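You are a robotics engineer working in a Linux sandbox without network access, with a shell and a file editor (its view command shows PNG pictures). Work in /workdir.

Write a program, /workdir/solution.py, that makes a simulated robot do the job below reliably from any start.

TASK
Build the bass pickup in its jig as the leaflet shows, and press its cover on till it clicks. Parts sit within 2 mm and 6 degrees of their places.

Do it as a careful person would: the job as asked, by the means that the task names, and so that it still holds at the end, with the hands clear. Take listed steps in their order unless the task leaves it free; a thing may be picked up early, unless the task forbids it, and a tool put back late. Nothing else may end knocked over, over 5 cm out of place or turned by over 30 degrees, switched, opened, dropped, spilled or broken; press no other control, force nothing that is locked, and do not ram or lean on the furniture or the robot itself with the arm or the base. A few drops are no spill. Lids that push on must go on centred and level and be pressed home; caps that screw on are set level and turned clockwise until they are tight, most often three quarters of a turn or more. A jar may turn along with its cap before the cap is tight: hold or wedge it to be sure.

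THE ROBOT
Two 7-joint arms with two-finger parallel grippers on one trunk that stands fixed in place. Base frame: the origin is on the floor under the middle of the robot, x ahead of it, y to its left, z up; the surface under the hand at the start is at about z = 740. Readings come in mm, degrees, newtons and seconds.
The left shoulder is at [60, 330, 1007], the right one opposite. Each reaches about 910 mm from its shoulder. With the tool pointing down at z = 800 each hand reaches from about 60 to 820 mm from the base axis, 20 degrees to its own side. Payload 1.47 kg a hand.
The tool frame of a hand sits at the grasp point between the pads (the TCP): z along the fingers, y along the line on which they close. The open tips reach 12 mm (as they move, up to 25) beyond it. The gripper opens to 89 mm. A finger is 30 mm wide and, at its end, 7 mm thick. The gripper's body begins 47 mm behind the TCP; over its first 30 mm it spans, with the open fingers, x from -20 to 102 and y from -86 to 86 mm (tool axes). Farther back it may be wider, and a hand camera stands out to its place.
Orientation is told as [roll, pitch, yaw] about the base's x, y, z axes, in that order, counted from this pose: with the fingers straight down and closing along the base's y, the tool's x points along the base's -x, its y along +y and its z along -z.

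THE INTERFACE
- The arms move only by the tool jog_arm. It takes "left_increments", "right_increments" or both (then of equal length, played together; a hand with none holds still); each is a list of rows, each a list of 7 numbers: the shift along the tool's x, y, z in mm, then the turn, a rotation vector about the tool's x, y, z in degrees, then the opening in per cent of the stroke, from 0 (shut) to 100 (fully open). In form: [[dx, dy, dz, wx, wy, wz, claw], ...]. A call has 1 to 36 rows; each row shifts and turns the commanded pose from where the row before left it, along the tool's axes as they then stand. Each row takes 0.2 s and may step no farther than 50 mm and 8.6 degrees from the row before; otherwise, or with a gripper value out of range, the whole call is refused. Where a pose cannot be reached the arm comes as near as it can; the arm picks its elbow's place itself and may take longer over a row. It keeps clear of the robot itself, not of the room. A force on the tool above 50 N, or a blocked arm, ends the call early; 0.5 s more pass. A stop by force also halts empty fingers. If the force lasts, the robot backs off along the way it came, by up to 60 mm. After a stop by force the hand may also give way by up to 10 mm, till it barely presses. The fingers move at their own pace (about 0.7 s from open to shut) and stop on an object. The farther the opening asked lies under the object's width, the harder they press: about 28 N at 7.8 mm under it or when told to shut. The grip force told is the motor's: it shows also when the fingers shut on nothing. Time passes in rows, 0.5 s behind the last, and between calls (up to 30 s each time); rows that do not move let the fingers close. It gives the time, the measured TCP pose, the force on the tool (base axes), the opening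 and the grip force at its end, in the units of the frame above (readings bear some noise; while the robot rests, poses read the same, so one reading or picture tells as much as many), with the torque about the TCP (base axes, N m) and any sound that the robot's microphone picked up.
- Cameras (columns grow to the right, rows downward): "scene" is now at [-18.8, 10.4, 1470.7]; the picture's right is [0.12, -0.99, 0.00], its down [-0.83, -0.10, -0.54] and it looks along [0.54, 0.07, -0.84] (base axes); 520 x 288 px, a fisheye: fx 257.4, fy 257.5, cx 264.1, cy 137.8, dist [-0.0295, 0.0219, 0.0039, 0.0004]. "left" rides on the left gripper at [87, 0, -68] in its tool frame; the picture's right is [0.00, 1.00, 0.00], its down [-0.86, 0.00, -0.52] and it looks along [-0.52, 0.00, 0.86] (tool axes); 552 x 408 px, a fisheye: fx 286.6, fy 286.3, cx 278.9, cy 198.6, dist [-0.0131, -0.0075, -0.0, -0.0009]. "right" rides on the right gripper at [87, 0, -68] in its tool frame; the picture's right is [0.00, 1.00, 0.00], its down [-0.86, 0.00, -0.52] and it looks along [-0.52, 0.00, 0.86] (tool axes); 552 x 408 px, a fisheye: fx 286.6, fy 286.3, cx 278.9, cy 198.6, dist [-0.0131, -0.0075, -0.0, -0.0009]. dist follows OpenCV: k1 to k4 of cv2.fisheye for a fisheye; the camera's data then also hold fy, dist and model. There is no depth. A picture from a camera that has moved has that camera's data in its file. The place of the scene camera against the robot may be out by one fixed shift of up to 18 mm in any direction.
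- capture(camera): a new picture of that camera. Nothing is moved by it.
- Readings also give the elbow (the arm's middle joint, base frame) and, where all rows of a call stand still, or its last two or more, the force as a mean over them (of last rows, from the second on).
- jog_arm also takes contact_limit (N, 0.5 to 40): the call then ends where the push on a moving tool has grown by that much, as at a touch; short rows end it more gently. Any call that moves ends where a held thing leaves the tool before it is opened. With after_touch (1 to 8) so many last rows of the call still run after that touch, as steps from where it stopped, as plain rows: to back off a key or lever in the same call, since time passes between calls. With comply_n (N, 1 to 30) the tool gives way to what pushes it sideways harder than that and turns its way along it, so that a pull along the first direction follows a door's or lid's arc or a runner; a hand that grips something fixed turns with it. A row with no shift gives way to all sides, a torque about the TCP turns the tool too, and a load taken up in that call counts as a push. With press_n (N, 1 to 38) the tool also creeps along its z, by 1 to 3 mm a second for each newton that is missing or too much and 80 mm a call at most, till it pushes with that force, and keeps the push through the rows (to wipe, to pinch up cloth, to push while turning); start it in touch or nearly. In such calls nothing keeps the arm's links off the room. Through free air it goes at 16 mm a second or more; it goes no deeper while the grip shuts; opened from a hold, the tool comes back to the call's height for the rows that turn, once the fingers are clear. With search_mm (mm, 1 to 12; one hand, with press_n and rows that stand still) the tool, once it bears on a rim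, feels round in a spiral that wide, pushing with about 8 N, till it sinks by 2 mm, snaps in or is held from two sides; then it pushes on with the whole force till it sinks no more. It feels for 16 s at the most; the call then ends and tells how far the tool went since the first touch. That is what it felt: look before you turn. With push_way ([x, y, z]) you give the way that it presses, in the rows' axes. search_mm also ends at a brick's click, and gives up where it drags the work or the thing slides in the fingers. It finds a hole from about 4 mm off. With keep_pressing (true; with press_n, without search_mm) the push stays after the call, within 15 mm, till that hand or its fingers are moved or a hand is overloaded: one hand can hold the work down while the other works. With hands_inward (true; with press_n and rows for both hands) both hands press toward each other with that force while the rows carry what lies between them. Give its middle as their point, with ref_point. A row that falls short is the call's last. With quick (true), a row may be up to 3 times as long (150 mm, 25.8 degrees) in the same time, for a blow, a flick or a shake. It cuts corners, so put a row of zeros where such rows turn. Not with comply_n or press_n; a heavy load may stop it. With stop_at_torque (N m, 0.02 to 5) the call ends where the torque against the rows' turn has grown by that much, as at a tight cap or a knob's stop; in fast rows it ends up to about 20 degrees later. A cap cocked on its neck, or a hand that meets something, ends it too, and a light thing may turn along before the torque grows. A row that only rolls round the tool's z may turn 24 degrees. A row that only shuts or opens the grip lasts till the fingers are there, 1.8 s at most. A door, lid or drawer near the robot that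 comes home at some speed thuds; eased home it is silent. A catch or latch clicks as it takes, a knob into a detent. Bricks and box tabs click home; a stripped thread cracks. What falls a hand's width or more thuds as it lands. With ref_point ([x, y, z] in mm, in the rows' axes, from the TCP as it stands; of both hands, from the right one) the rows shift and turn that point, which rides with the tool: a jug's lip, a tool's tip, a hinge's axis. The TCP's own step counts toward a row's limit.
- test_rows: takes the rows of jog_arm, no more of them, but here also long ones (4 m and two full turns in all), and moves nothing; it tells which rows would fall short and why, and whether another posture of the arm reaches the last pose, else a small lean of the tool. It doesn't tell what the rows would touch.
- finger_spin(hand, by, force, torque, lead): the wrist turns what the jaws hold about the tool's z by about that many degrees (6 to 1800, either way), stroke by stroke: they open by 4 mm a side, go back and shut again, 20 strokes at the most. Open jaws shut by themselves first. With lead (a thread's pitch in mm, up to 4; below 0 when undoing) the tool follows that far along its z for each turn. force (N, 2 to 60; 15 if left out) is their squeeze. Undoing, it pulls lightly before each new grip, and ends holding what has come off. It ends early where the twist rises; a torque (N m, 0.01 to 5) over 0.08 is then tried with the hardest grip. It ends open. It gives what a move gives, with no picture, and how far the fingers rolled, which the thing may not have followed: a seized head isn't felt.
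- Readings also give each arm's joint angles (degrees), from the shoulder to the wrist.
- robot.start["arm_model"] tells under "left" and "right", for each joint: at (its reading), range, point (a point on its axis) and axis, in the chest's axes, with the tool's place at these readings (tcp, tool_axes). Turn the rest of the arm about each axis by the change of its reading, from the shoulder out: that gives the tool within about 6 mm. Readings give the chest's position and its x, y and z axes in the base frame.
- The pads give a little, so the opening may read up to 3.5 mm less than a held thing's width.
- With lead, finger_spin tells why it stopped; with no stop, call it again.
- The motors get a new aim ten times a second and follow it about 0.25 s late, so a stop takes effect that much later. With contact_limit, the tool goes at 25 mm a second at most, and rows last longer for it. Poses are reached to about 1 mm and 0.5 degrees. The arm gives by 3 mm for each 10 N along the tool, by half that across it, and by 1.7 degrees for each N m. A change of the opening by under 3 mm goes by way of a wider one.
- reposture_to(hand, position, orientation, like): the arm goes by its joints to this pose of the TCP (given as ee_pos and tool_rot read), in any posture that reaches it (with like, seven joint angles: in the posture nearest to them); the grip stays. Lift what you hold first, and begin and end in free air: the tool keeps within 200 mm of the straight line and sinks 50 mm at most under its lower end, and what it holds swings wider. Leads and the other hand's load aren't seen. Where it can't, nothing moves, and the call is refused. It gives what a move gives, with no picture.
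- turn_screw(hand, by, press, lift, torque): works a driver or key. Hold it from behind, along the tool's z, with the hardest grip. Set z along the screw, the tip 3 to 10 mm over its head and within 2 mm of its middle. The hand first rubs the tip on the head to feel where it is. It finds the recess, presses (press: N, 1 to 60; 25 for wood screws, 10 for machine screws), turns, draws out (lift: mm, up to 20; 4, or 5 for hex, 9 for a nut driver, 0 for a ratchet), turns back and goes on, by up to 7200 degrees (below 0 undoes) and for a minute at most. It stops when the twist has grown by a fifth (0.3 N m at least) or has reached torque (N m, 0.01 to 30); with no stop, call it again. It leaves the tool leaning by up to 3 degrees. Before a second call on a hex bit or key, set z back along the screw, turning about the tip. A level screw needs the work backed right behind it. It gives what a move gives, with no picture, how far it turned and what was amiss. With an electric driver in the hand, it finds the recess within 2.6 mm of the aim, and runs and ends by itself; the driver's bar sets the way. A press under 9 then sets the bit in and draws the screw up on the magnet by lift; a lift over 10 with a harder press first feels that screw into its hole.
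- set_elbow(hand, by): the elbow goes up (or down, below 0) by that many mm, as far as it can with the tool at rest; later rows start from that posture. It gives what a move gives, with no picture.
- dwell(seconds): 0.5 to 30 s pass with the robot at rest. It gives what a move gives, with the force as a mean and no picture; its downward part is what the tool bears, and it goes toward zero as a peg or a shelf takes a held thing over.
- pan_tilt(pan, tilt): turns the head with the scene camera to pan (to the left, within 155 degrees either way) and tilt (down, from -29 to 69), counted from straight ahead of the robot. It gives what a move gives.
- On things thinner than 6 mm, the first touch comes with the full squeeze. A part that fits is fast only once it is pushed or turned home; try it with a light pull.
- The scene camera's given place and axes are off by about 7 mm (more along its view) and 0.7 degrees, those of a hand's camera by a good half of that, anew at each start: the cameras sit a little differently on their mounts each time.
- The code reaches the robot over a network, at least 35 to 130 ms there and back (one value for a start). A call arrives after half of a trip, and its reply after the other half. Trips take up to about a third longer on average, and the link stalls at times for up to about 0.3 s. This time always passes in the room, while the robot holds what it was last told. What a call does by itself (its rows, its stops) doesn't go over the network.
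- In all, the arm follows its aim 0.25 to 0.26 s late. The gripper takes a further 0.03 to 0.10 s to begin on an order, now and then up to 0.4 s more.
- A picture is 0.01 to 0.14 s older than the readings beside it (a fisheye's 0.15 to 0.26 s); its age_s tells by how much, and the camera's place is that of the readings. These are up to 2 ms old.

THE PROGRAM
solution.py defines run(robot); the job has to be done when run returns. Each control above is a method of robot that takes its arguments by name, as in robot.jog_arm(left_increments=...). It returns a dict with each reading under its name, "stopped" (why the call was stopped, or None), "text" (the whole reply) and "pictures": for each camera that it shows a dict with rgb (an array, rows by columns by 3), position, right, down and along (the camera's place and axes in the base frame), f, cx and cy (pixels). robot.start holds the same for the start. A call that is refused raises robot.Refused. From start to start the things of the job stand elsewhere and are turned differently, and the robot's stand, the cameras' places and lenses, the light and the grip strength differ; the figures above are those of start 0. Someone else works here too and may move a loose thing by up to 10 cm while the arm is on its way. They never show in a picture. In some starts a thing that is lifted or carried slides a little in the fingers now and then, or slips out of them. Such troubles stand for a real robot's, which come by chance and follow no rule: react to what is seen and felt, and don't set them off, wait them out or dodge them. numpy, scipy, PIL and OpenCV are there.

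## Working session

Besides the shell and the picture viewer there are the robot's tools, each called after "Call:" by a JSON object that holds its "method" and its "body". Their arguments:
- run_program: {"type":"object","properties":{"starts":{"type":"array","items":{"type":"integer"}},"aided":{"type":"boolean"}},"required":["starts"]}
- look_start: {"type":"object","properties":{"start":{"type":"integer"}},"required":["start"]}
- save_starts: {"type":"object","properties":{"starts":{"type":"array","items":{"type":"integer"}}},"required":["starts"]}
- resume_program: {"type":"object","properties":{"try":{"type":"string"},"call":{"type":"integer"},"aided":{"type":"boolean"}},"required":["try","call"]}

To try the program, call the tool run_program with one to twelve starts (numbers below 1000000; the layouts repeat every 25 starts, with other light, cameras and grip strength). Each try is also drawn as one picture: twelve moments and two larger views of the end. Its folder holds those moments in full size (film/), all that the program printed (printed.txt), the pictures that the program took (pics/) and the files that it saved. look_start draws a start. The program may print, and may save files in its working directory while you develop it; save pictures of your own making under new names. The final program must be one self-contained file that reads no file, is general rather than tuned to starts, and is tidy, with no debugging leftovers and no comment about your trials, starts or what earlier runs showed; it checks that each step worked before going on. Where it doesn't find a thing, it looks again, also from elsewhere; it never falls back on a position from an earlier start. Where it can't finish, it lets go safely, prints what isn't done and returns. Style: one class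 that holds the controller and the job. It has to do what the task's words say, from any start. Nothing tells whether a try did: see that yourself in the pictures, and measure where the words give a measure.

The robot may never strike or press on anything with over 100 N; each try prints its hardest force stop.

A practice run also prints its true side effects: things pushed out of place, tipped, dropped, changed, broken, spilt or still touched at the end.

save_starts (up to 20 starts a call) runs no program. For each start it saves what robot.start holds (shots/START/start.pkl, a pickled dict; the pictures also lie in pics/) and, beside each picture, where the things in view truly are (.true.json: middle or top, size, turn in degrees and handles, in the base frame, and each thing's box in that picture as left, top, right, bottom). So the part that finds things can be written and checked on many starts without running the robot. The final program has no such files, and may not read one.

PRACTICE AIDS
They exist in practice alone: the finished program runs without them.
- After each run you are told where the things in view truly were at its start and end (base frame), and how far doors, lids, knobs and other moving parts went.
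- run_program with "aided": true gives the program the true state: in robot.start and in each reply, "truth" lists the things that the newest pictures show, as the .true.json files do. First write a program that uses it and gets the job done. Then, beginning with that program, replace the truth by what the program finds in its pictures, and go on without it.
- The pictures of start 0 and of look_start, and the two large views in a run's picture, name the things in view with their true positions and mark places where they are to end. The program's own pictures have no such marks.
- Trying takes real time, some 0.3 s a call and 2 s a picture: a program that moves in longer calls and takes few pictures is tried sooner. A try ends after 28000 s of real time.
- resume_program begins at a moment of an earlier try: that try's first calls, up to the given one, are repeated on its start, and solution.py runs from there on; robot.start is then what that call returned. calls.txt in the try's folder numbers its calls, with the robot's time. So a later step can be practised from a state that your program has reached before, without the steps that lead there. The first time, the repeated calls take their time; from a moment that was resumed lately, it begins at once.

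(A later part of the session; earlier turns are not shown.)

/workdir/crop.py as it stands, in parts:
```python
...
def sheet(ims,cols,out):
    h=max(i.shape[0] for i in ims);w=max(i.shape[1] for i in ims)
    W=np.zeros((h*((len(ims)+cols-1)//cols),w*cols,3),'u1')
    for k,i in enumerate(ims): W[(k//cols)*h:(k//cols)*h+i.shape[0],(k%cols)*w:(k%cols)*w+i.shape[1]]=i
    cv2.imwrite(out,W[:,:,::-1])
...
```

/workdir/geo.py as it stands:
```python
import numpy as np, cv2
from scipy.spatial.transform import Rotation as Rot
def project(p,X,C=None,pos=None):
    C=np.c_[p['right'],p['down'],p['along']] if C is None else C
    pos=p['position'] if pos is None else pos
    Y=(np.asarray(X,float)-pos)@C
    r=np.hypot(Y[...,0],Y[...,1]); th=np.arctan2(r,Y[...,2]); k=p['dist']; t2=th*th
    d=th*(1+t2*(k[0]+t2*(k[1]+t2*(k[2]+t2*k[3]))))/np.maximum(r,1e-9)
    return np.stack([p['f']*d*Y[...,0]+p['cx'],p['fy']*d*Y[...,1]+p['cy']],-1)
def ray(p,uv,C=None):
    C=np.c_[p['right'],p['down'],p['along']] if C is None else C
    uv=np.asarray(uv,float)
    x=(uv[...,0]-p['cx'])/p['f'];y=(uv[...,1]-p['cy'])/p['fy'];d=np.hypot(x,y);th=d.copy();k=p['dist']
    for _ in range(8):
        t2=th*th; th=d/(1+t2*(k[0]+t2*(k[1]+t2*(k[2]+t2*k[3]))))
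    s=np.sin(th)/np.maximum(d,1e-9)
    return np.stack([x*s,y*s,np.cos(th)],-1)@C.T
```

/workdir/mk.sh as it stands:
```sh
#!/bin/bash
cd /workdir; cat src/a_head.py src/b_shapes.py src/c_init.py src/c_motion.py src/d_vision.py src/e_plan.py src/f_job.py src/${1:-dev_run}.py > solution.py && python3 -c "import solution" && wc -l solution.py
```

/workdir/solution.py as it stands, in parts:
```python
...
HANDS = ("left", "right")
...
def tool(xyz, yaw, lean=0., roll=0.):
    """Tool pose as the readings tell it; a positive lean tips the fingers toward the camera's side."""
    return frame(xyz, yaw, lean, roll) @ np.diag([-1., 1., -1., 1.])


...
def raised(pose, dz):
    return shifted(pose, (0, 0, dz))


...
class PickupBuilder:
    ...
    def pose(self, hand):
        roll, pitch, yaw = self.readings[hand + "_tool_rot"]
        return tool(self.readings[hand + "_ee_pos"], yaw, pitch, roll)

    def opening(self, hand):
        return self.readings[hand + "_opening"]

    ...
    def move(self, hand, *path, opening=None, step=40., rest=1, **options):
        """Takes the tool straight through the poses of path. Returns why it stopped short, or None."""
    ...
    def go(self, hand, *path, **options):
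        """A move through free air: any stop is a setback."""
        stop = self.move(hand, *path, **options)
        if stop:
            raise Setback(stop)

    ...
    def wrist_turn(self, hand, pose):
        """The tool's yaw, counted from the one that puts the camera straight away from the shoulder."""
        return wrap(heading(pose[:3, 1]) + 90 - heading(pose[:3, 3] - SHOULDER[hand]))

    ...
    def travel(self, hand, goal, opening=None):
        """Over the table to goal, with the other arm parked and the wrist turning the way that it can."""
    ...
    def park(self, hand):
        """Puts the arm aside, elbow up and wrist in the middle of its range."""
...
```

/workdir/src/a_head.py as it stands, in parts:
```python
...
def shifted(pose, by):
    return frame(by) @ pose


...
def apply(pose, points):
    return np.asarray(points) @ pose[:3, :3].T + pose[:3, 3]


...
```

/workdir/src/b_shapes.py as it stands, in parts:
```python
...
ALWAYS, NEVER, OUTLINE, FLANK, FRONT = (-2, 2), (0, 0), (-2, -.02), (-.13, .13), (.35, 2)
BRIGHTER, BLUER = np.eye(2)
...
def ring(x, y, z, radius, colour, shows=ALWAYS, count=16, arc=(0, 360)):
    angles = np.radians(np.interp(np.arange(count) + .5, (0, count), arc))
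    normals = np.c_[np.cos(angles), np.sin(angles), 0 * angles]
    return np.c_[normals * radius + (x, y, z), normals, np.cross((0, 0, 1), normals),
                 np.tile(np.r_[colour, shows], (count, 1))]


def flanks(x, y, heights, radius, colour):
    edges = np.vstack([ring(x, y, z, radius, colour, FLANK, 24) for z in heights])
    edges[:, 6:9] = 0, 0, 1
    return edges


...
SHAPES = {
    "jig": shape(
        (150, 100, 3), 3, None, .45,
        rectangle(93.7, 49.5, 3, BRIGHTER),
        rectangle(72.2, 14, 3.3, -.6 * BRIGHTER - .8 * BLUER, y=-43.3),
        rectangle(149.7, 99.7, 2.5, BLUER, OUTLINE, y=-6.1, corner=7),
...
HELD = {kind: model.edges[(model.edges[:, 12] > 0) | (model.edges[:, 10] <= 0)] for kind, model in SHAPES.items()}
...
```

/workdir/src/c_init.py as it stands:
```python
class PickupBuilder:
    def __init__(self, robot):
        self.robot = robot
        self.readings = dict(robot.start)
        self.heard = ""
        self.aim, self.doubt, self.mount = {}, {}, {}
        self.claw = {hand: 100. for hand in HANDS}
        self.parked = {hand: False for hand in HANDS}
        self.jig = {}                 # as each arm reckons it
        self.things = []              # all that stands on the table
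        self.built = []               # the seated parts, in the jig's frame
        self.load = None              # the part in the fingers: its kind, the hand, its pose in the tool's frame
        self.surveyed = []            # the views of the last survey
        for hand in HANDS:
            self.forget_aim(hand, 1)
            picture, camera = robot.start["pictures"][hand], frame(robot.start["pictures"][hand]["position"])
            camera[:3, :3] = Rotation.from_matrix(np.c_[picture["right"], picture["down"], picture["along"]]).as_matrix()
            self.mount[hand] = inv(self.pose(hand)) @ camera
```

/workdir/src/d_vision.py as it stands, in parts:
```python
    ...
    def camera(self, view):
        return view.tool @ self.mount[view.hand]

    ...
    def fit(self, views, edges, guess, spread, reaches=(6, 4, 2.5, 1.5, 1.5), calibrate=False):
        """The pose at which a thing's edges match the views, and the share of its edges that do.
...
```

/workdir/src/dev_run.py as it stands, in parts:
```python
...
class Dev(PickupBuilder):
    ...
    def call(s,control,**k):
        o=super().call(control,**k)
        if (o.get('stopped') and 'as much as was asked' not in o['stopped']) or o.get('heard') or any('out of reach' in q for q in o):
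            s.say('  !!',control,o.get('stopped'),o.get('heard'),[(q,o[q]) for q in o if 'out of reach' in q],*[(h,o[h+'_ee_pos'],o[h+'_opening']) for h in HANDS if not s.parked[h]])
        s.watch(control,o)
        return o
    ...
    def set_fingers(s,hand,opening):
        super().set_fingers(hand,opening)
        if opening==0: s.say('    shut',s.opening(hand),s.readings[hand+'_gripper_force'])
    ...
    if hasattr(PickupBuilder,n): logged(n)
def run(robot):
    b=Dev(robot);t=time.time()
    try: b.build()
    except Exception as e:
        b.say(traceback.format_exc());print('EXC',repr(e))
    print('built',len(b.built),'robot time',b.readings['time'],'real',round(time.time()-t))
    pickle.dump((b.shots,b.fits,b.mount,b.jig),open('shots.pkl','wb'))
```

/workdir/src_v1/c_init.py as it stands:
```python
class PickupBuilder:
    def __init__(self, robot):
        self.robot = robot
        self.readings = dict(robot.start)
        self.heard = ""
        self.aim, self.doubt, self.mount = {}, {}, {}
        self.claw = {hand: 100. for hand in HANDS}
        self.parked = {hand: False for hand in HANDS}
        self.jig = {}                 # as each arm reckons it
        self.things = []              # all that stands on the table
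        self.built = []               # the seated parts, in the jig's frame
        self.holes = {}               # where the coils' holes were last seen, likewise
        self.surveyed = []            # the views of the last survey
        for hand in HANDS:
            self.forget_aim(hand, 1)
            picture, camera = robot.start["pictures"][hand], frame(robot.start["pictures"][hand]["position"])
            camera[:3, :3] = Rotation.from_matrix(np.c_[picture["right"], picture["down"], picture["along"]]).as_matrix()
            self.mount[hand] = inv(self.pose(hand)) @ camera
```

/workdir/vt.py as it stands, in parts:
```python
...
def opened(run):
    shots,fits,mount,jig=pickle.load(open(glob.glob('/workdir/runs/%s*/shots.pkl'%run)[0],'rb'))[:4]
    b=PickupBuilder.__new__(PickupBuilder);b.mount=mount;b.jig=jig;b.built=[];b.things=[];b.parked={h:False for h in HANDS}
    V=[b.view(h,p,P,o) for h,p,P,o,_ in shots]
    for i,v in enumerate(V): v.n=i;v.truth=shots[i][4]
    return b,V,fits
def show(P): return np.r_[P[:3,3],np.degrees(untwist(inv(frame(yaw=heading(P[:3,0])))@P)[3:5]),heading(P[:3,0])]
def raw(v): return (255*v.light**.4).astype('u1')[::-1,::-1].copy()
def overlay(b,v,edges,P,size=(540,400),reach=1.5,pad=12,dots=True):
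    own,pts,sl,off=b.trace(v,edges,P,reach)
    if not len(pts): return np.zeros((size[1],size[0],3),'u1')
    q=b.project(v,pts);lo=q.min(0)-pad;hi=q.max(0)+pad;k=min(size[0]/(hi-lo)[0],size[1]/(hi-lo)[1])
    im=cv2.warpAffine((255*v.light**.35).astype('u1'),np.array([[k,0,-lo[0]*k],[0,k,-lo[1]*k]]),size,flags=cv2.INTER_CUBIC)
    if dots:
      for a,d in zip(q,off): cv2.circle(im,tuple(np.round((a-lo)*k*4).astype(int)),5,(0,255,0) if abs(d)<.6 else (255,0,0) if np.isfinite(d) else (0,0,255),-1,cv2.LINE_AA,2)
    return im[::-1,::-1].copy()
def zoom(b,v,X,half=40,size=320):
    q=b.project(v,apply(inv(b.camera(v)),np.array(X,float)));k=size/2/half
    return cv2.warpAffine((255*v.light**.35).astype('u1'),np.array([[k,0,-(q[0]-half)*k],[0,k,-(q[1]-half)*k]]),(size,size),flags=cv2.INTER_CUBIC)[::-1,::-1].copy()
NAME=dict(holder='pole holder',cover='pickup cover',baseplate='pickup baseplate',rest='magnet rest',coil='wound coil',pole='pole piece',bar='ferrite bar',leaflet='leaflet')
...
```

```bash
cd /workdir && cp solution.py /tmp/sol_022.py && python3 - <<'E'
s=open('src/dev_run.py').read()
s=s[:s.index('def run(robot):')]
open('src/dev_base.py','w').write(s)
open('src/dev_bar.py','w').write(s+'''
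def run(robot):
    b=Dev(robot);h='left'
    for k in HANDS: b.park(k)
    T=[t for t in robot.start['truth'] if t['name']=='ferrite bar'][0]
    def bar():
        o=robot.capture(camera=h);return [t for t in o['truth'] if t['name']=='ferrite bar'][0]
    def P(T,tips):
        c=[tool((*T['centre'][:2],T['centre'][2]-3+tips+25),T['yaw']+a) for a in (0,180)]
        return min(c,key=lambda p:abs(b.wrist_turn(h,p)))
    b.travel(h,raised(P(T,0),70),17)
    for tips,mode in ((1,0),(1.5,0),(2,0),(2.5,0),(2.5,1),(3,1),(3.5,1),(4,1),(3,0),(3.5,0)):
        T=bar();p=P(T,tips)
        b.go(h,raised(p,12),opening=17,step=15);b.go(h,p,step=2,rest=2)
        z0=b.pose(h)[2,3]
        if mode: b.set_fingers(h,9);o1=b.opening(h),b.readings[h+'_gripper_force']
        else: o1=None
        b.set_fingers(h,0);r=b.readings
        print(tips,mode,'rel',round(z0-754-25,1),'dz',round(b.pose(h)[2,3]-z0,1),o1,'open',b.opening(h),r[h+'_gripper_force'],'F',r[h+'_wrist_force'],end=' ')
        if b.opening(h)>5:
            s=b.move(h,raised(p,3),step=2);b.call('dwell',seconds=3);U=bar();print(s,b.opening(h),U['centre'],U['tilt'],end='')
            b.move(h,p,step=2)
        b.set_fingers(h,17);b.move(h,raised(p,12),step=4);U=bar();print(' after',U['centre'],U['yaw'],U['tilt'])
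        if U['centre'][2]<756: break
''')
E
./mk.sh dev_bar
```

```text
1087 solution.py
```

Call:
{"method": "run_program", "body": {"starts": [26,34], "aided": true}}

```text
start 26: the program ran to its end; ended at 156 s after 114 calls; force stops 0; side effects: none; picture: runs/023_start26/film.png
truly, at the start (base frame, mm): pickup baseplate middle [536.0, 199.0, 750.0], turned -108.0 degrees; ferrite bar middle [515.0, -15.0, 757.0], turned -90.0 degrees; wound coil middle [599.0, 104.0, 746.0], turned 18.0 degrees; wound coil middle [702.0, 105.0, 746.0], turned -91.0 degrees; pole piece middle [691.0, -394.0, 752.0], turned -159.0 degrees; pole piece middle [726.0, -375.0, 752.0], turned -150.0 degrees; pole piece middle [766.0, -276.0, 752.0], turned 74.0 degrees; pole piece middle [606.0, -268.0, 752.0], turned -78.0 degrees; pole piece middle [600.0, 43.0, 752.0], turned 117.0 degrees; pole piece middle [766.0, -186.0, 752.0], turned -128.0 degrees; pole piece middle [747.0, -72.0, 752.0], turned -82.0 degrees; pole piece middle [505.0, -360.0, 752.0], turned -45.0 degrees; pickup cover middle [515.0, -147.0, 750.0], turned -14.0 degrees; magnet rest middle [515.0, -15.0, 747.0], turned -90.0 degrees; pole holder middle [685.0, -230.0, 747.0], turned -90.0 degrees
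truly, at the end (base frame, mm): pickup baseplate middle [536.0, 199.0, 750.0], turned -108.0 degrees; ferrite bar middle [530.0, -15.0, 757.0], turned -91.0 degrees; wound coil middle [599.0, 104.0, 746.0], turned 18.0 degrees; wound coil middle [702.0, 105.0, 746.0], turned -91.0 degrees; pole piece middle [606.0, -268.0, 752.0], turned -78.0 degrees; pole piece middle [600.0, 43.0, 752.0], turned 117.0 degrees; pole piece middle [747.0, -72.0, 752.0], turned -82.0 degrees; pole piece middle [505.0, -360.0, 752.0], turned -45.0 degrees; pickup cover middle [515.0, -147.0, 750.0], turned -14.0 degrees; magnet rest middle [515.0, -15.0, 747.0], turned -90.0 degrees; pole holder middle [685.0, -230.0, 747.0], turned -90.0 degrees; leaflet middle [940.0, -86.0, 873.0], turned -78.0 degrees
1 0 rel 0.9 dz 0.1 None open 11.3 28.0 F [-0.1, -0.4, 0.8] None 10.5 [515.0, -15.0, 760.0] 0 after [515.0, -15.0, 757.0] -90.0 0
1.5 0 rel 1.0 dz 0.5 None open 10.9 27.9 F [0.4, -0.1, 0.2] None 10.9 [515.0, -15.0, 760.0] 1 after [515.0, -15.0, 757.0] -90.0 0
2 0 rel 2.3 dz 0.0 None open 11.1 28.2 F [0.8, 0.3, -0.5] None 10.6 [515.0, -15.0, 760.0] 0 after [515.0, -15.0, 757.0] -90.0 0
2.5 0 rel 2.4 dz 0.1 None open 11.4 28.3 F [0.1, -0.5, 1.5] None 10.7 [515.0, -15.0, 760.0] 0 after [515.0, -15.0, 757.0] -90.0 0
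2.5 1 rel 2.5 dz 0.3 (11.3, 7.3) open 10.7 24.2 F [0.2, 0.5, 3.0] None 10.7 [514.0, -15.0, 759.0] 2 after [515.0, -16.0, 757.0] -90.0 0
3 1 rel 2.8 dz 0.2 (11.0, 6.5) open 10.7 24.4 F [-0.1, 0.0, 0.6] None 10.7 [515.0, -15.0, 760.0] 1 after [515.0, -15.0, 757.0] -90.0 0
3.5 1 rel 3.1 dz 0.1 (11.0, 6.4) open 11.0 24.8 F [-0.4, -0.4, -0.5] None 10.6 [515.0, -15.0, 760.0] 0 after [515.0, -15.0, 757.0] -90.0 0
4 1 rel 4.3 dz 1.2 (10.3, 3.8) open 0.0 0.1 F [-0.7, -0.2, 0.2]  after [530.0, -16.0, 757.0] -91.0 0
3 0 rel 3.1 dz 0.1 None open 11.1 27.8 F [0.3, -0.2, -0.5] None 10.6 [531.0, -15.0, 760.0] 0 after [530.0, -15.0, 757.0] -91.0 0
3.5 0 rel 3.3 dz 0.0 None open 10.9 28.2 F [0.4, 0.1, -0.1] None 10.9 [530.0, -15.0, 760.0] 1 after [530.0, -15.0, 757.0] -91.0 0

start 34: the program ran to its end; ended at 153 s after 114 calls; force stops 0; side effects: none; picture: runs/023_start34/film.png
truly, at the start (base frame, mm): pickup baseplate middle [763.0, 191.0, 751.0], turned 95.0 degrees; ferrite bar middle [541.0, 116.0, 757.0], turned -88.0 degrees; wound coil middle [552.0, 224.0, 746.0], turned -63.0 degrees; wound coil middle [678.0, 325.0, 746.0], turned 13.0 degrees; pole piece middle [616.0, -40.0, 752.0], turned -25.0 degrees; pole piece middle [698.0, -210.0, 752.0], turned 152.0 degrees; pole piece middle [577.0, -125.0, 752.0], turned -109.0 degrees; pole piece middle [476.0, 66.0, 752.0], turned -150.0 degrees; pole piece middle [737.0, 99.0, 752.0], turned 177.0 degrees; pole piece middle [527.0, -106.0, 752.0], turned -122.0 degrees; pole piece middle [595.0, 97.0, 752.0], turned -7.0 degrees; pole piece middle [613.0, 62.0, 752.0], turned -104.0 degrees; pickup cover middle [518.0, -13.0, 750.0], turned 110.0 degrees; magnet rest middle [541.0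, 116.0, 747.0], turned -88.0 degrees; pole holder middle [685.0, -80.0, 747.0], turned -90.0 degrees
truly, at the end (base frame, mm): pickup baseplate middle [763.0, 191.0, 751.0], turned 95.0 degrees; ferrite bar middle [541.0, 117.0, 757.0], turned -89.0 degrees; wound coil middle [552.0, 224.0, 746.0], turned -63.0 degrees; wound coil middle [678.0, 325.0, 746.0], turned 13.0 degrees; pole piece middle [616.0, -40.0, 752.0], turned -25.0 degrees; pole piece middle [577.0, -125.0, 752.0], turned -109.0 degrees; pole piece middle [476.0, 66.0, 752.0], turned -150.0 degrees; pole piece middle [737.0, 99.0, 752.0], turned 177.0 degrees; pole piece middle [527.0, -106.0, 752.0], turned -122.0 degrees; pole piece middle [595.0, 97.0, 752.0], turned -7.0 degrees; pole piece middle [613.0, 62.0, 752.0], turned -104.0 degrees; pickup cover middle [518.0, -13.0, 750.0], turned 110.0 degrees; magnet rest middle [541.0, 116.0, 747.0], turned -88.0 degrees; pole holder middle [685.0, -80.0, 747.0], turned -90.0 degrees; leaflet middle [917.0, 127.0, 873.0], turned -92.0 degrees
1 0 rel 0.5 dz 0.1 None open 10.8 27.9 F [0.5, -0.1, -0.3] None 10.8 [541.0, 116.0, 760.0] 0 after [541.0, 116.0, 757.0] -88.0 0
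1.5 0 rel 1.4 dz 0.4 None open 10.9 28.3 F [0.3, 0.5, 0.3] None 10.9 [541.0, 117.0, 760.0] 1 after [541.0, 118.0, 757.0] -88.0 0
2 0 rel 1.8 dz 0.1 None open 10.6 28.0 F [0.7, 0.1, 0.4] None 10.6 [541.0, 118.0, 759.0] 0 after [541.0, 117.0, 757.0] -88.0 0
2.5 0 rel 3.3 dz 0.1 None open 10.7 27.8 F [0.1, 0.2, 1.0] None 10.7 [541.0, 117.0, 759.0] 0 after [541.0, 117.0, 757.0] -88.0 0
2.5 1 rel 2.4 dz 0.2 (11.3, 7.2) open 10.7 25.0 F [-0.7, 0.3, -0.2] None 10.7 [541.0, 117.0, 761.0] 0 after [540.0, 116.0, 757.0] -88.0 0
3 1 rel 2.6 dz 0.0 (10.7, 6.1) open 10.7 24.4 F [0.3, -0.2, -0.2] None 10.7 [540.0, 116.0, 760.0] 0 after [540.0, 116.0, 757.0] -88.0 0
3.5 1 rel 3.1 dz 0.2 (10.7, 7.2) open 10.7 24.6 F [-0.8, 0.2, 0.6] None 10.7 [540.0, 116.0, 761.0] 0 after [540.0, 116.0, 757.0] -88.0 0
4 1 rel 4.7 dz 0.5 (8.6, 0.5) open 0.0 22.1 F [-0.5, -0.3, 2.9]  after [541.0, 116.0, 757.0] -89.0 0
3 0 rel 2.9 dz 0.1 None open 11.4 28.1 F [-1.5, 0.2, 0.2] None 10.9 [541.0, 116.0, 760.0] 0 after [541.0, 117.0, 757.0] -89.0 0
3.5 0 rel 3.8 dz 0.0 None open 10.4 27.4 F [-0.4, 0.2, -0.4] None 10.4 [541.0, 117.0, 759.0] 0 after [541.0, 117.0, 757.0] -89.0 0
```

```bash
cd /workdir && cat vt.py && cat data.py | head -30 && cat ed.py && awk '$1>555 && $1<572' runs/022_start27/log.txt | cut -c1-250 | head -5
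```

```text
import time,sys,pickle,glob
def build(files,extra=''):
    src=''.join(open('/workdir/src/'+f+'.py').read() for f in files)+extra
    g={};open('/workdir/built','w').write(src);exec(compile(src,'/workdir/built','exec'),g);return g
G=build(['a_head','b_shapes','c_init','c_motion','d_vision','e_plan','f_job']);globals().update(G)
np.set_printoptions(precision=2,suppress=True,linewidth=200)
from crop import sheet
def opened(run):
    shots,fits,mount,jig=pickle.load(open(glob.glob('/workdir/runs/%s*/shots.pkl'%run)[0],'rb'))[:4]
    b=PickupBuilder.__new__(PickupBuilder);b.mount=mount;b.jig=jig;b.built=[];b.things=[];b.parked={h:False for h in HANDS}
    V=[b.view(h,p,P,o) for h,p,P,o,_ in shots]
    for i,v in enumerate(V): v.n=i;v.truth=shots[i][4]
    return b,V,fits
def show(P): return np.r_[P[:3,3],np.degrees(untwist(inv(frame(yaw=heading(P[:3,0])))@P)[3:5]),heading(P[:3,0])]
def raw(v): return (255*v.light**.4).astype('u1')[::-1,::-1].copy()
def overlay(b,v,edges,P,size=(540,400),reach=1.5,pad=12,dots=True):
    own,pts,sl,off=b.trace(v,edges,P,reach)
    if not len(pts): return np.zeros((size[1],size[0],3),'u1')
    q=b.project(v,pts);lo=q.min(0)-pad;hi=q.max(0)+pad;k=min(size[0]/(hi-lo)[0],size[1]/(hi-lo)[1])
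    im=cv2.warpAffine((255*v.light**.35).astype('u1'),np.array([[k,0,-lo[0]*k],[0,k,-lo[1]*k]]),size,flags=cv2.INTER_CUBIC)
    if dots:
      for a,d in zip(q,off): cv2.circle(im,tuple(np.round((a-lo)*k*4).astype(int)),5,(0,255,0) if abs(d)<.6 else (255,0,0) if np.isfinite(d) else (0,0,255),-1,cv2.LINE_AA,2)
    return im[::-1,::-1].copy()
def zoom(b,v,X,half=40,size=320):
    q=b.project(v,apply(inv(b.camera(v)),np.array(X,float)));k=size/2/half
    return cv2.warpAffine((255*v.light**.35).astype('u1'),np.array([[k,0,-(q[0]-half)*k],[0,k,-(q[1]-half)*k]]),(size,size),flags=cv2.INTER_CUBIC)[::-1,::-1].copy()
NAME=dict(holder='pole holder',cover='pickup cover',baseplate='pickup baseplate',rest='magnet rest',coil='wound coil',pole='pole piece',bar='ferrite bar',leaflet='leaflet')
def surveys(run):
    """the view lists of each survey of a run, with the merged truth"""
    b,V,F=opened(run);out=[];i=0
    issv=[abs(b.camera(v)[2,3]-b.jig['left'][2,3]-240)<5 for v in V]
    while i<len(V):
        if issv[i]:
            j=i
            while j<len(V) and j<i+8 and issv[j]: j+=1
            T=[]
            for v in V[i:j][::-1]:
                for t in v.truth:
                    if not any(u['name']==t['name'] and norm(np.subtract(u['centre'],t['centre']))<6 for u in T): T.append(t)
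            if j-i>5: out.append((V[i:j],T))
            i=j
        else: i+=1
    return b,out
import pickle,glob,numpy as np
def load(st):
    f=glob.glob('runs/01[56]_start%d/shots.pkl'%st)[0]
    return pickle.load(open(f,'rb'))
def sub(p,a,b):
    p='/workdir/src/'+p+'.py';s=open(p).read();assert a in s,(p,a);open(p,'w').write(s.replace(a,b))
def between(p,a,b,new):
    p='/workdir/src/'+p+'.py';s=open(p).read();i=s.index(a);j=s.index(b,i) if b else len(s);open(p,'w').write(s[:i]+new+s[j:])
 562.5     fit T:pole [59] [674.65  87.97 740.33   0.    -0.    -0.06] q 0.65 d [ 0.3  -0.58  0.    0.   -0.   -0.14] [[675.00, 88.00], 740.00, 153.00, 0]
 565.6     fit T:pole [60] [674.72  88.01 740.24   0.02  -0.01  -0.06] q 0.58 d [ 0.07  0.04 -0.08  0.01 -0.   -0.  ] [[675.00, 88.00], 740.00, 153.00, 0]
 565.6     fit D:pole [60] [674.86  88.37 740.4   -0.01  -0.    -0.13] q 0.93 d [ 0.21  0.4   0.08 -0.01 -0.   -0.08] [[675.00, 88.00], 740.00, 153.00, 0]
 570.1     feel False at [673.6  88.9 782.8] miss [-1.26  0.53  0.5 ] F [-0.30, 0.20, 0.50]
 571.5     shut 9.80 23.00
```

```bash
cd /workdir && cat crop.py | head -20; cat > t.py <<'E'
from vt import *
b,V,F=opened('022_start27')
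ims=[raw(V[61]),raw(V[62])]
cv2.imwrite('v/a.png',np.vstack([np.hstack([i[:,:540] for i in ims]),np.hstack([zoom(b,V[61],(587,112,803),45,360),zoom(b,V[62],(565,50,785),35,360),zoom(b,V[63],(565,50,785),35,360)])])[...,::-1])
print(show(V[61].tool), V[61].tool[:3,2], show(b.jig['left']))
E
python3 t.py; grep -n "" runs/022_start27/calls.txt | awk '$0 ~ /58[0-9]\.|59[0-6]\./' | cut -c1-200 | head -20; grep "take <" runs/022_start27/log.txt | sed -n 11p | cut -c1-260
```

```text
import pickle,numpy as np,cv2,sys
from geo import *
def cam(p,he):
    C=np.c_[p['right'],p['down'],p['along']]
    u,_,vt=np.linalg.svd(C);C=u@vt
    return C@Rot.from_rotvec(np.radians(he[3:6])).as_matrix(), p['position']+C@np.array(he[:3])
def look(p,he,T,w=130,h=80,res=0.14,gain=1.0):
    # virtual pinhole aimed at T
    C,pos=cam(p,he);T=np.array(T,float)
    z=T-pos;z/=np.linalg.norm(z);x=-C[:,0]+z*(z@C[:,0]);x/=np.linalg.norm(x);y=np.cross(z,x)
    gx=np.arange(-w/2,w/2,res);gy=np.arange(-h/2,h/2,res)
    X=T+gx[None,:,None]*x+gy[:,None,None]*y
    uv=project(p,X,C,pos).astype('f4')
    im=cv2.remap(p['rgb'],uv[...,0],uv[...,1],cv2.INTER_CUBIC)
    return np.clip(255*(im/255.)**gain,0,255).astype('u1')
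def sheet(ims,cols,out):
    h=max(i.shape[0] for i in ims);w=max(i.shape[1] for i in ims)
    W=np.zeros((h*((len(ims)+cols-1)//cols),w*cols,3),'u1')
    for k,i in enumerate(ims): W[(k//cols)*h:(k//cols)*h+i.shape[0],(k%cols)*w:(k%cols)*w+i.shape[1]]=i
    cv2.imwrite(out,W[:,:,::-1])
[ 587.   111.9  835.1 -179.8   -0.   -30.8] [ 0.01  0.   -1.  ] [574.98  60.12 759.34   0.01  -0.02 -90.35]
386:386 580.7 s jog_arm
387:387 581.8 s dwell
388:388 582.0 s capture
389:389 584.4 s jog_arm
390:390 586.0 s jog_arm
391:391 588.1 s jog_arm
392:392 589.2 s jog_arm
393:393 590.2 s jog_arm
394:394 592.6 s jog_arm
395:395 593.5 s jog_arm
396:396 595.0 s jog_arm
397:397 596.5 s jog_arm
1072:1072 1580.2 s jog_arm
1073:1073 1581.6 s jog_arm
1074:1074 1582.7 s jog_arm
1075:1075 1585.0 s reposture_to
 551.0 take <item=<kind=pole pose=[674.35  88.55 740.32   0.     0.     0.08]> hand=left held=[ -0.     0.    41.94 180.     0.   180.  ] pose=[ 674.35   88.55  782.26  180.      0.   -104.92] direct=True cost=5.53>
```

View /workdir/v/a.png

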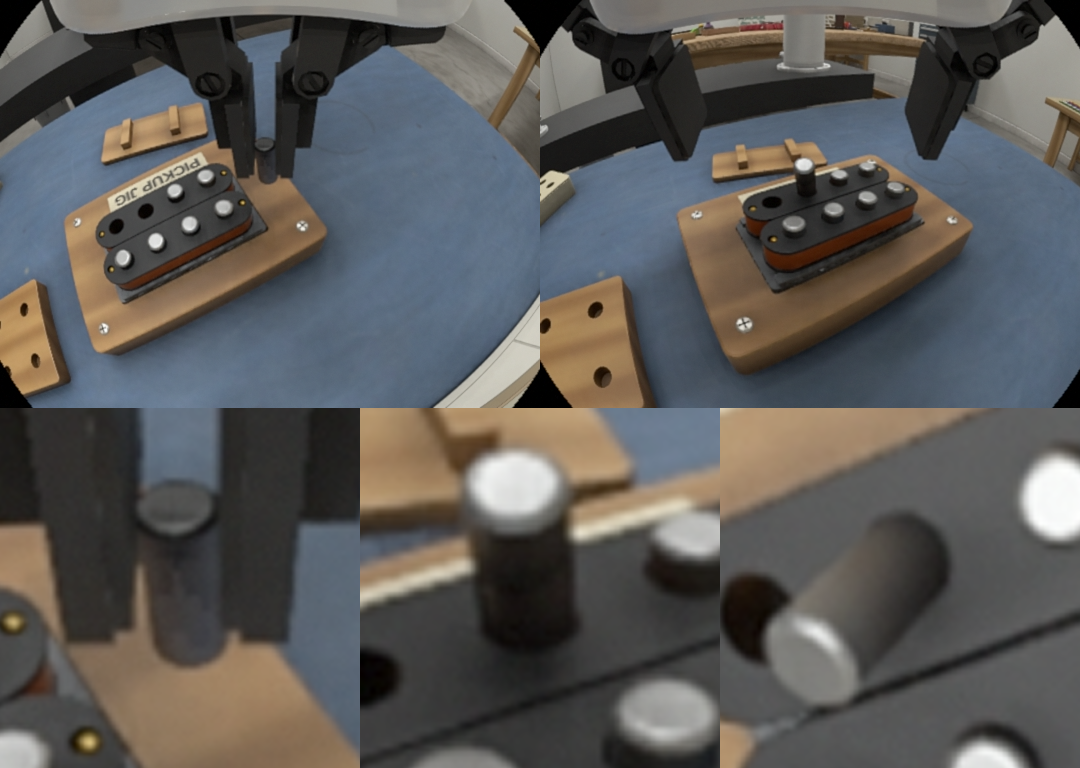

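```bash
cd /workdir && cat > t.py <<'E'
from vt import *
b,V,F=opened('022_start28')
X=(620,10,766)
vs=sorted(V[25:33],key=lambda v:norm(b.camera(v)[:2,3]-X[:2]))[:4]
ims=[zoom(b,v,X,70,360) for v in vs]
b2,V2,F2=opened('022_start29')
f=[f for f in F2 if f[0]=='H:bar']
print([(x[1],round(x[4],2)) for x in f])
ims+=[zoom(b2,V2[f[-1][1][0]],(675,10,766),110,360),zoom(b2,V2[f[0][1][0]],(675,10,776),120,360)]
sheet(ims,3,'v/a.png')
E
python3 t.py
```

```text
[([25], np.float64(1.0))]
```

View /workdir/v/a.png

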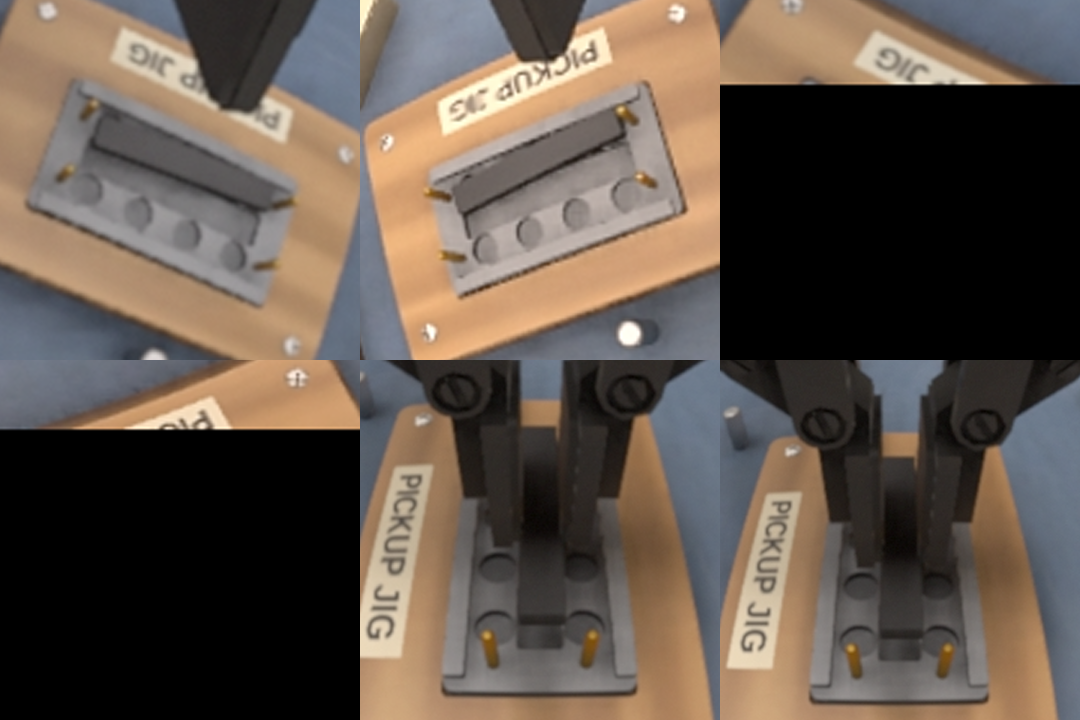

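```bash
cd /workdir && cat > hp.py <<'E'
from vt import *
def held(kind='pole',pat=('019','020','021','022')):
    out=[]
    for d in sorted(glob.glob('runs/0*')):
        r=d.split('/')[1]
        if r[:3] not in pat or not glob.glob(d+'/shots.pkl'): continue
        b,V,F=opened(r);seen=set()
        for name,ns,guess,P,q in F:
            if name=='H:'+kind and ns[0] not in seen and V[ns[0]].opening<SHAPES[kind].size[1]+3:
                seen.add(ns[0]);v=V[ns[0]]
                c=apply(guess,(0,0,SHAPES[kind].size[2]/2))
                t=[t for t in v.truth if t['name']==NAME[kind] and norm(c-t['centre'])<10]
                out.append((r,b,v,guess,t[0] if t else None))
    return out
E
cat > t.py <<'E'
from hp import *
H=held();R=[]
for r,b,v,g,t in H:
    P,q=b.fit([v],HELD['pole'],g,(1.5,.3,.8,1,3,.5))
    R.append((q,*show(inv(g)@P)[:5],t['tilt'] if t else -1))
R=np.array(R);print(len(R));print(np.percentile(R,[0,5,25,50,75,95,100],axis=0))
o=np.argsort(R[:,0]);ims=[]
for i in list(o[:12])+list(o[-3:]):
    r,b,v,g,t=H[i];P,q=b.fit([v],HELD['pole'],g,(1.5,.3,.8,1,3,.5));print(r,v.n,R[i])
    ims.append(overlay(b,v,HELD['pole'],P,(216,320),pad=6))
sheet(ims,5,'v/a.png')
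E
python3 t.py
```

```text
115
[[ 0.42 -1.06 -0.63 -0.19 -1.78 -3.89  0.  ]
 [ 0.69 -0.23 -0.37 -0.1  -1.   -0.75  0.  ]
 [ 0.86  0.05 -0.21 -0.03 -0.5  -0.03  1.  ]
 [ 0.94  0.17 -0.04 -0.   -0.18  0.3   1.  ]
 [ 0.97  0.32  0.14  0.05  0.25  0.52  1.  ]
 [ 1.    0.61  0.28  0.11  0.58  0.91  3.  ]
 [ 1.    1.11  0.49  0.25  0.84  4.2  10.  ]]
022_start33 41 [ 0.42  1.11  0.37  0.07 -0.44 -3.83  2.  ]
022_start29 65 [ 0.56  0.08 -0.02 -0.02  0.42 -0.17  1.  ]
022_start27 61 [ 0.58  0.14 -0.04  0.02 -0.77  0.73  3.  ]
022_start33 73 [ 0.63  0.24 -0.27  0.01 -0.02  2.02  1.  ]
022_start27 49 [0.67 0.53 0.19 0.1  0.35 0.17 3.  ]
021_start30 63 [0.69 0.73 0.23 0.11 0.73 0.32 3.  ]
022_start33 42 [ 0.69 -0.15  0.13  0.01 -0.52  1.01 10.  ]
022_start29 85 [ 0.71  0.56  0.05  0.1   0.42 -0.29  3.  ]
022_start35 61 [ 0.72  0.29  0.32 -0.03 -0.4   0.43  1.  ]
022_start29 73 [ 0.75  0.59  0.49  0.03  0.51 -0.38  3.  ]
022_start31 115 [ 0.75 -0.07 -0.08 -0.03 -0.45  0.5   2.  ]
022_start33 61 [0.76 0.56 0.21 0.11 0.68 0.49 3.  ]
022_start33 57 [ 1.    0.14 -0.08  0.07 -0.56  0.3   1.  ]
022_start32 41 [ 1.    0.31 -0.23  0.01 -0.31  0.63  1.  ]
022_start36 57 [ 1.   -0.    0.1  -0.02 -0.43  0.3   0.  ]
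```

View /workdir/v/a.png

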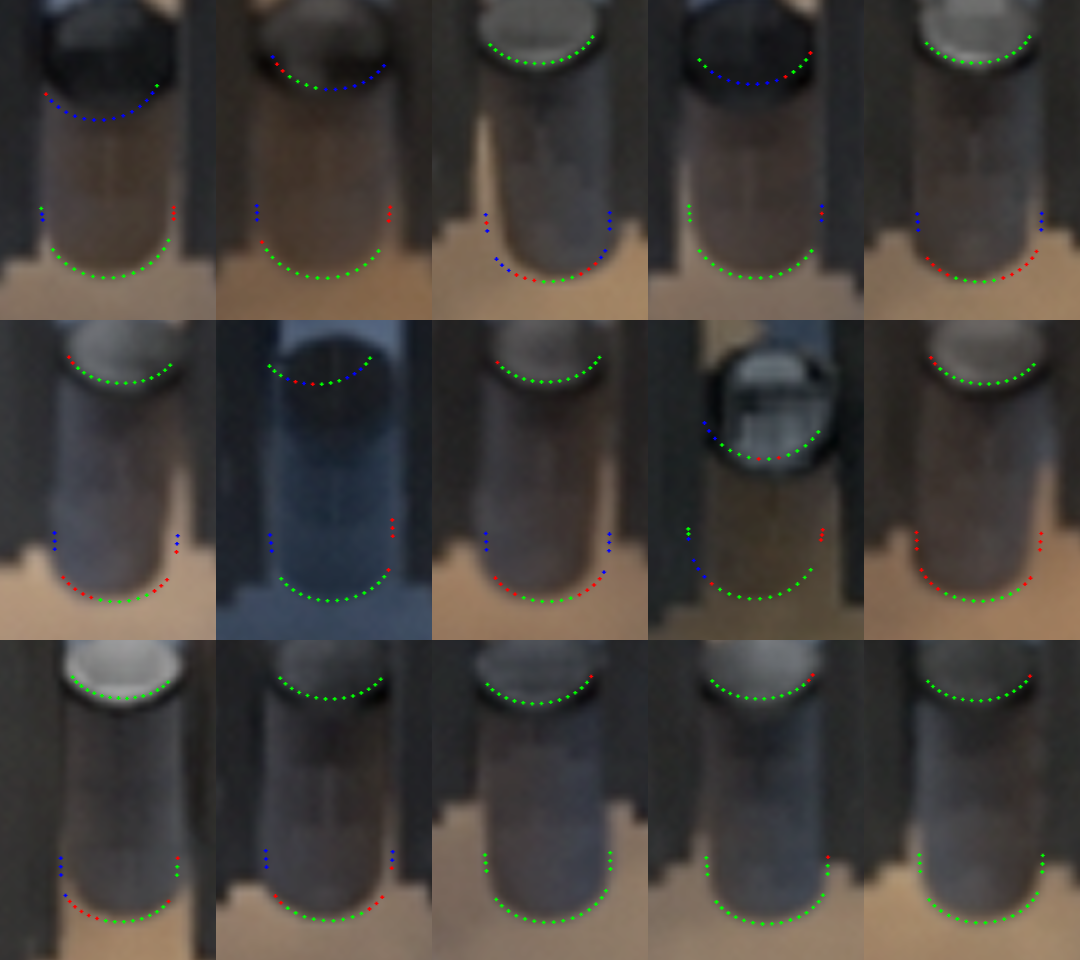

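```bash
cd /workdir && cat > t.py <<'E'
from hp import *
H=held()
M=np.vstack([ring(0, 0, .8, 4.7, BRIGHTER, FRONT, 48),flanks(0, 0, range(2, 5), 4.75, BRIGHTER)])
def see(b,v,g):
    best=(0,None)
    for z in (0,3,6,9,-3):
        P,q=b.fit([v],M,shifted(g,v.tool[:3,2]*z),(.6,1,1.5,1,.5,.5))
        if q>best[0]+.1: best=q,P
        if q>.7: break
    return best
for slide in (0,2,4,7):
    R=[]
    for r,b,v,g,t in H:
        q,P=see(b,v,raised(g,slide))
        R.append((q,*show(inv(g)@P)[:5]))
    R=np.array(R);print(slide);print(np.percentile(R,[0,5,50,95,100],axis=0))
    if slide==0:
        for i in np.argsort(R[:,0])[:6]: print(H[i][0],H[i][2].n,R[i])
E
python3 t.py
```

```text
0
[[ 0.65 -0.25 -1.04 -1.14 -0.05 -0.02]
 [ 0.78 -0.06 -0.58 -0.26 -0.03 -0.01]
 [ 0.96  0.06 -0.06  0.21  0.    0.  ]
 [ 1.    0.18  0.5   0.69  0.04  0.01]
 [ 1.    0.4   1.02  1.13  0.07  0.01]]
022_start35 61 [ 0.65  0.16  0.49  0.27 -0.05  0.01]
020_start32 64 [ 0.67  0.22  0.    0.87 -0.04  0.01]
022_start31 95 [ 0.74  0.16 -0.09  0.27 -0.01  0.  ]
021_start32 86 [ 0.74  0.17 -0.55  0.23  0.02  0.  ]
022_start33 41 [ 0.74  0.4   0.48  1.13 -0.03  0.01]
022_start31 111 [ 0.78  0.17  0.36  0.27 -0.03  0.01]
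2
[[ 0.65 -0.61 -1.03 -0.51 -0.05 -0.03]
 [ 0.78 -0.39 -0.59  0.12 -0.04 -0.02]
 [ 0.96 -0.27 -0.05  0.7   0.   -0.01]
 [ 1.   -0.16  0.5   1.48  0.04 -0.  ]
 [ 1.    0.02  1.02  1.95  0.07  0.  ]]
4
[[ 0.7  -0.94 -1.03  0.06 -0.07 -0.04]
 [ 0.75 -0.73 -0.6   0.56 -0.04 -0.04]
 [ 0.96 -0.6  -0.05  1.16  0.   -0.03]
 [ 1.   -0.48  0.54  2.63  0.04 -0.02]
 [ 1.   -0.36  1.03  3.23  0.07 -0.01]]
7
[[ 0.67 -1.32 -1.49  0.3  -0.08 -0.05]
 [ 0.73 -1.19 -0.7   0.7  -0.04 -0.04]
 [ 0.96 -0.62 -0.04  1.19  0.   -0.03]
 [ 1.   -0.33  0.71  5.73  0.04 -0.02]
 [ 1.    0.57  1.03  9.96  0.08  0.03]]
```

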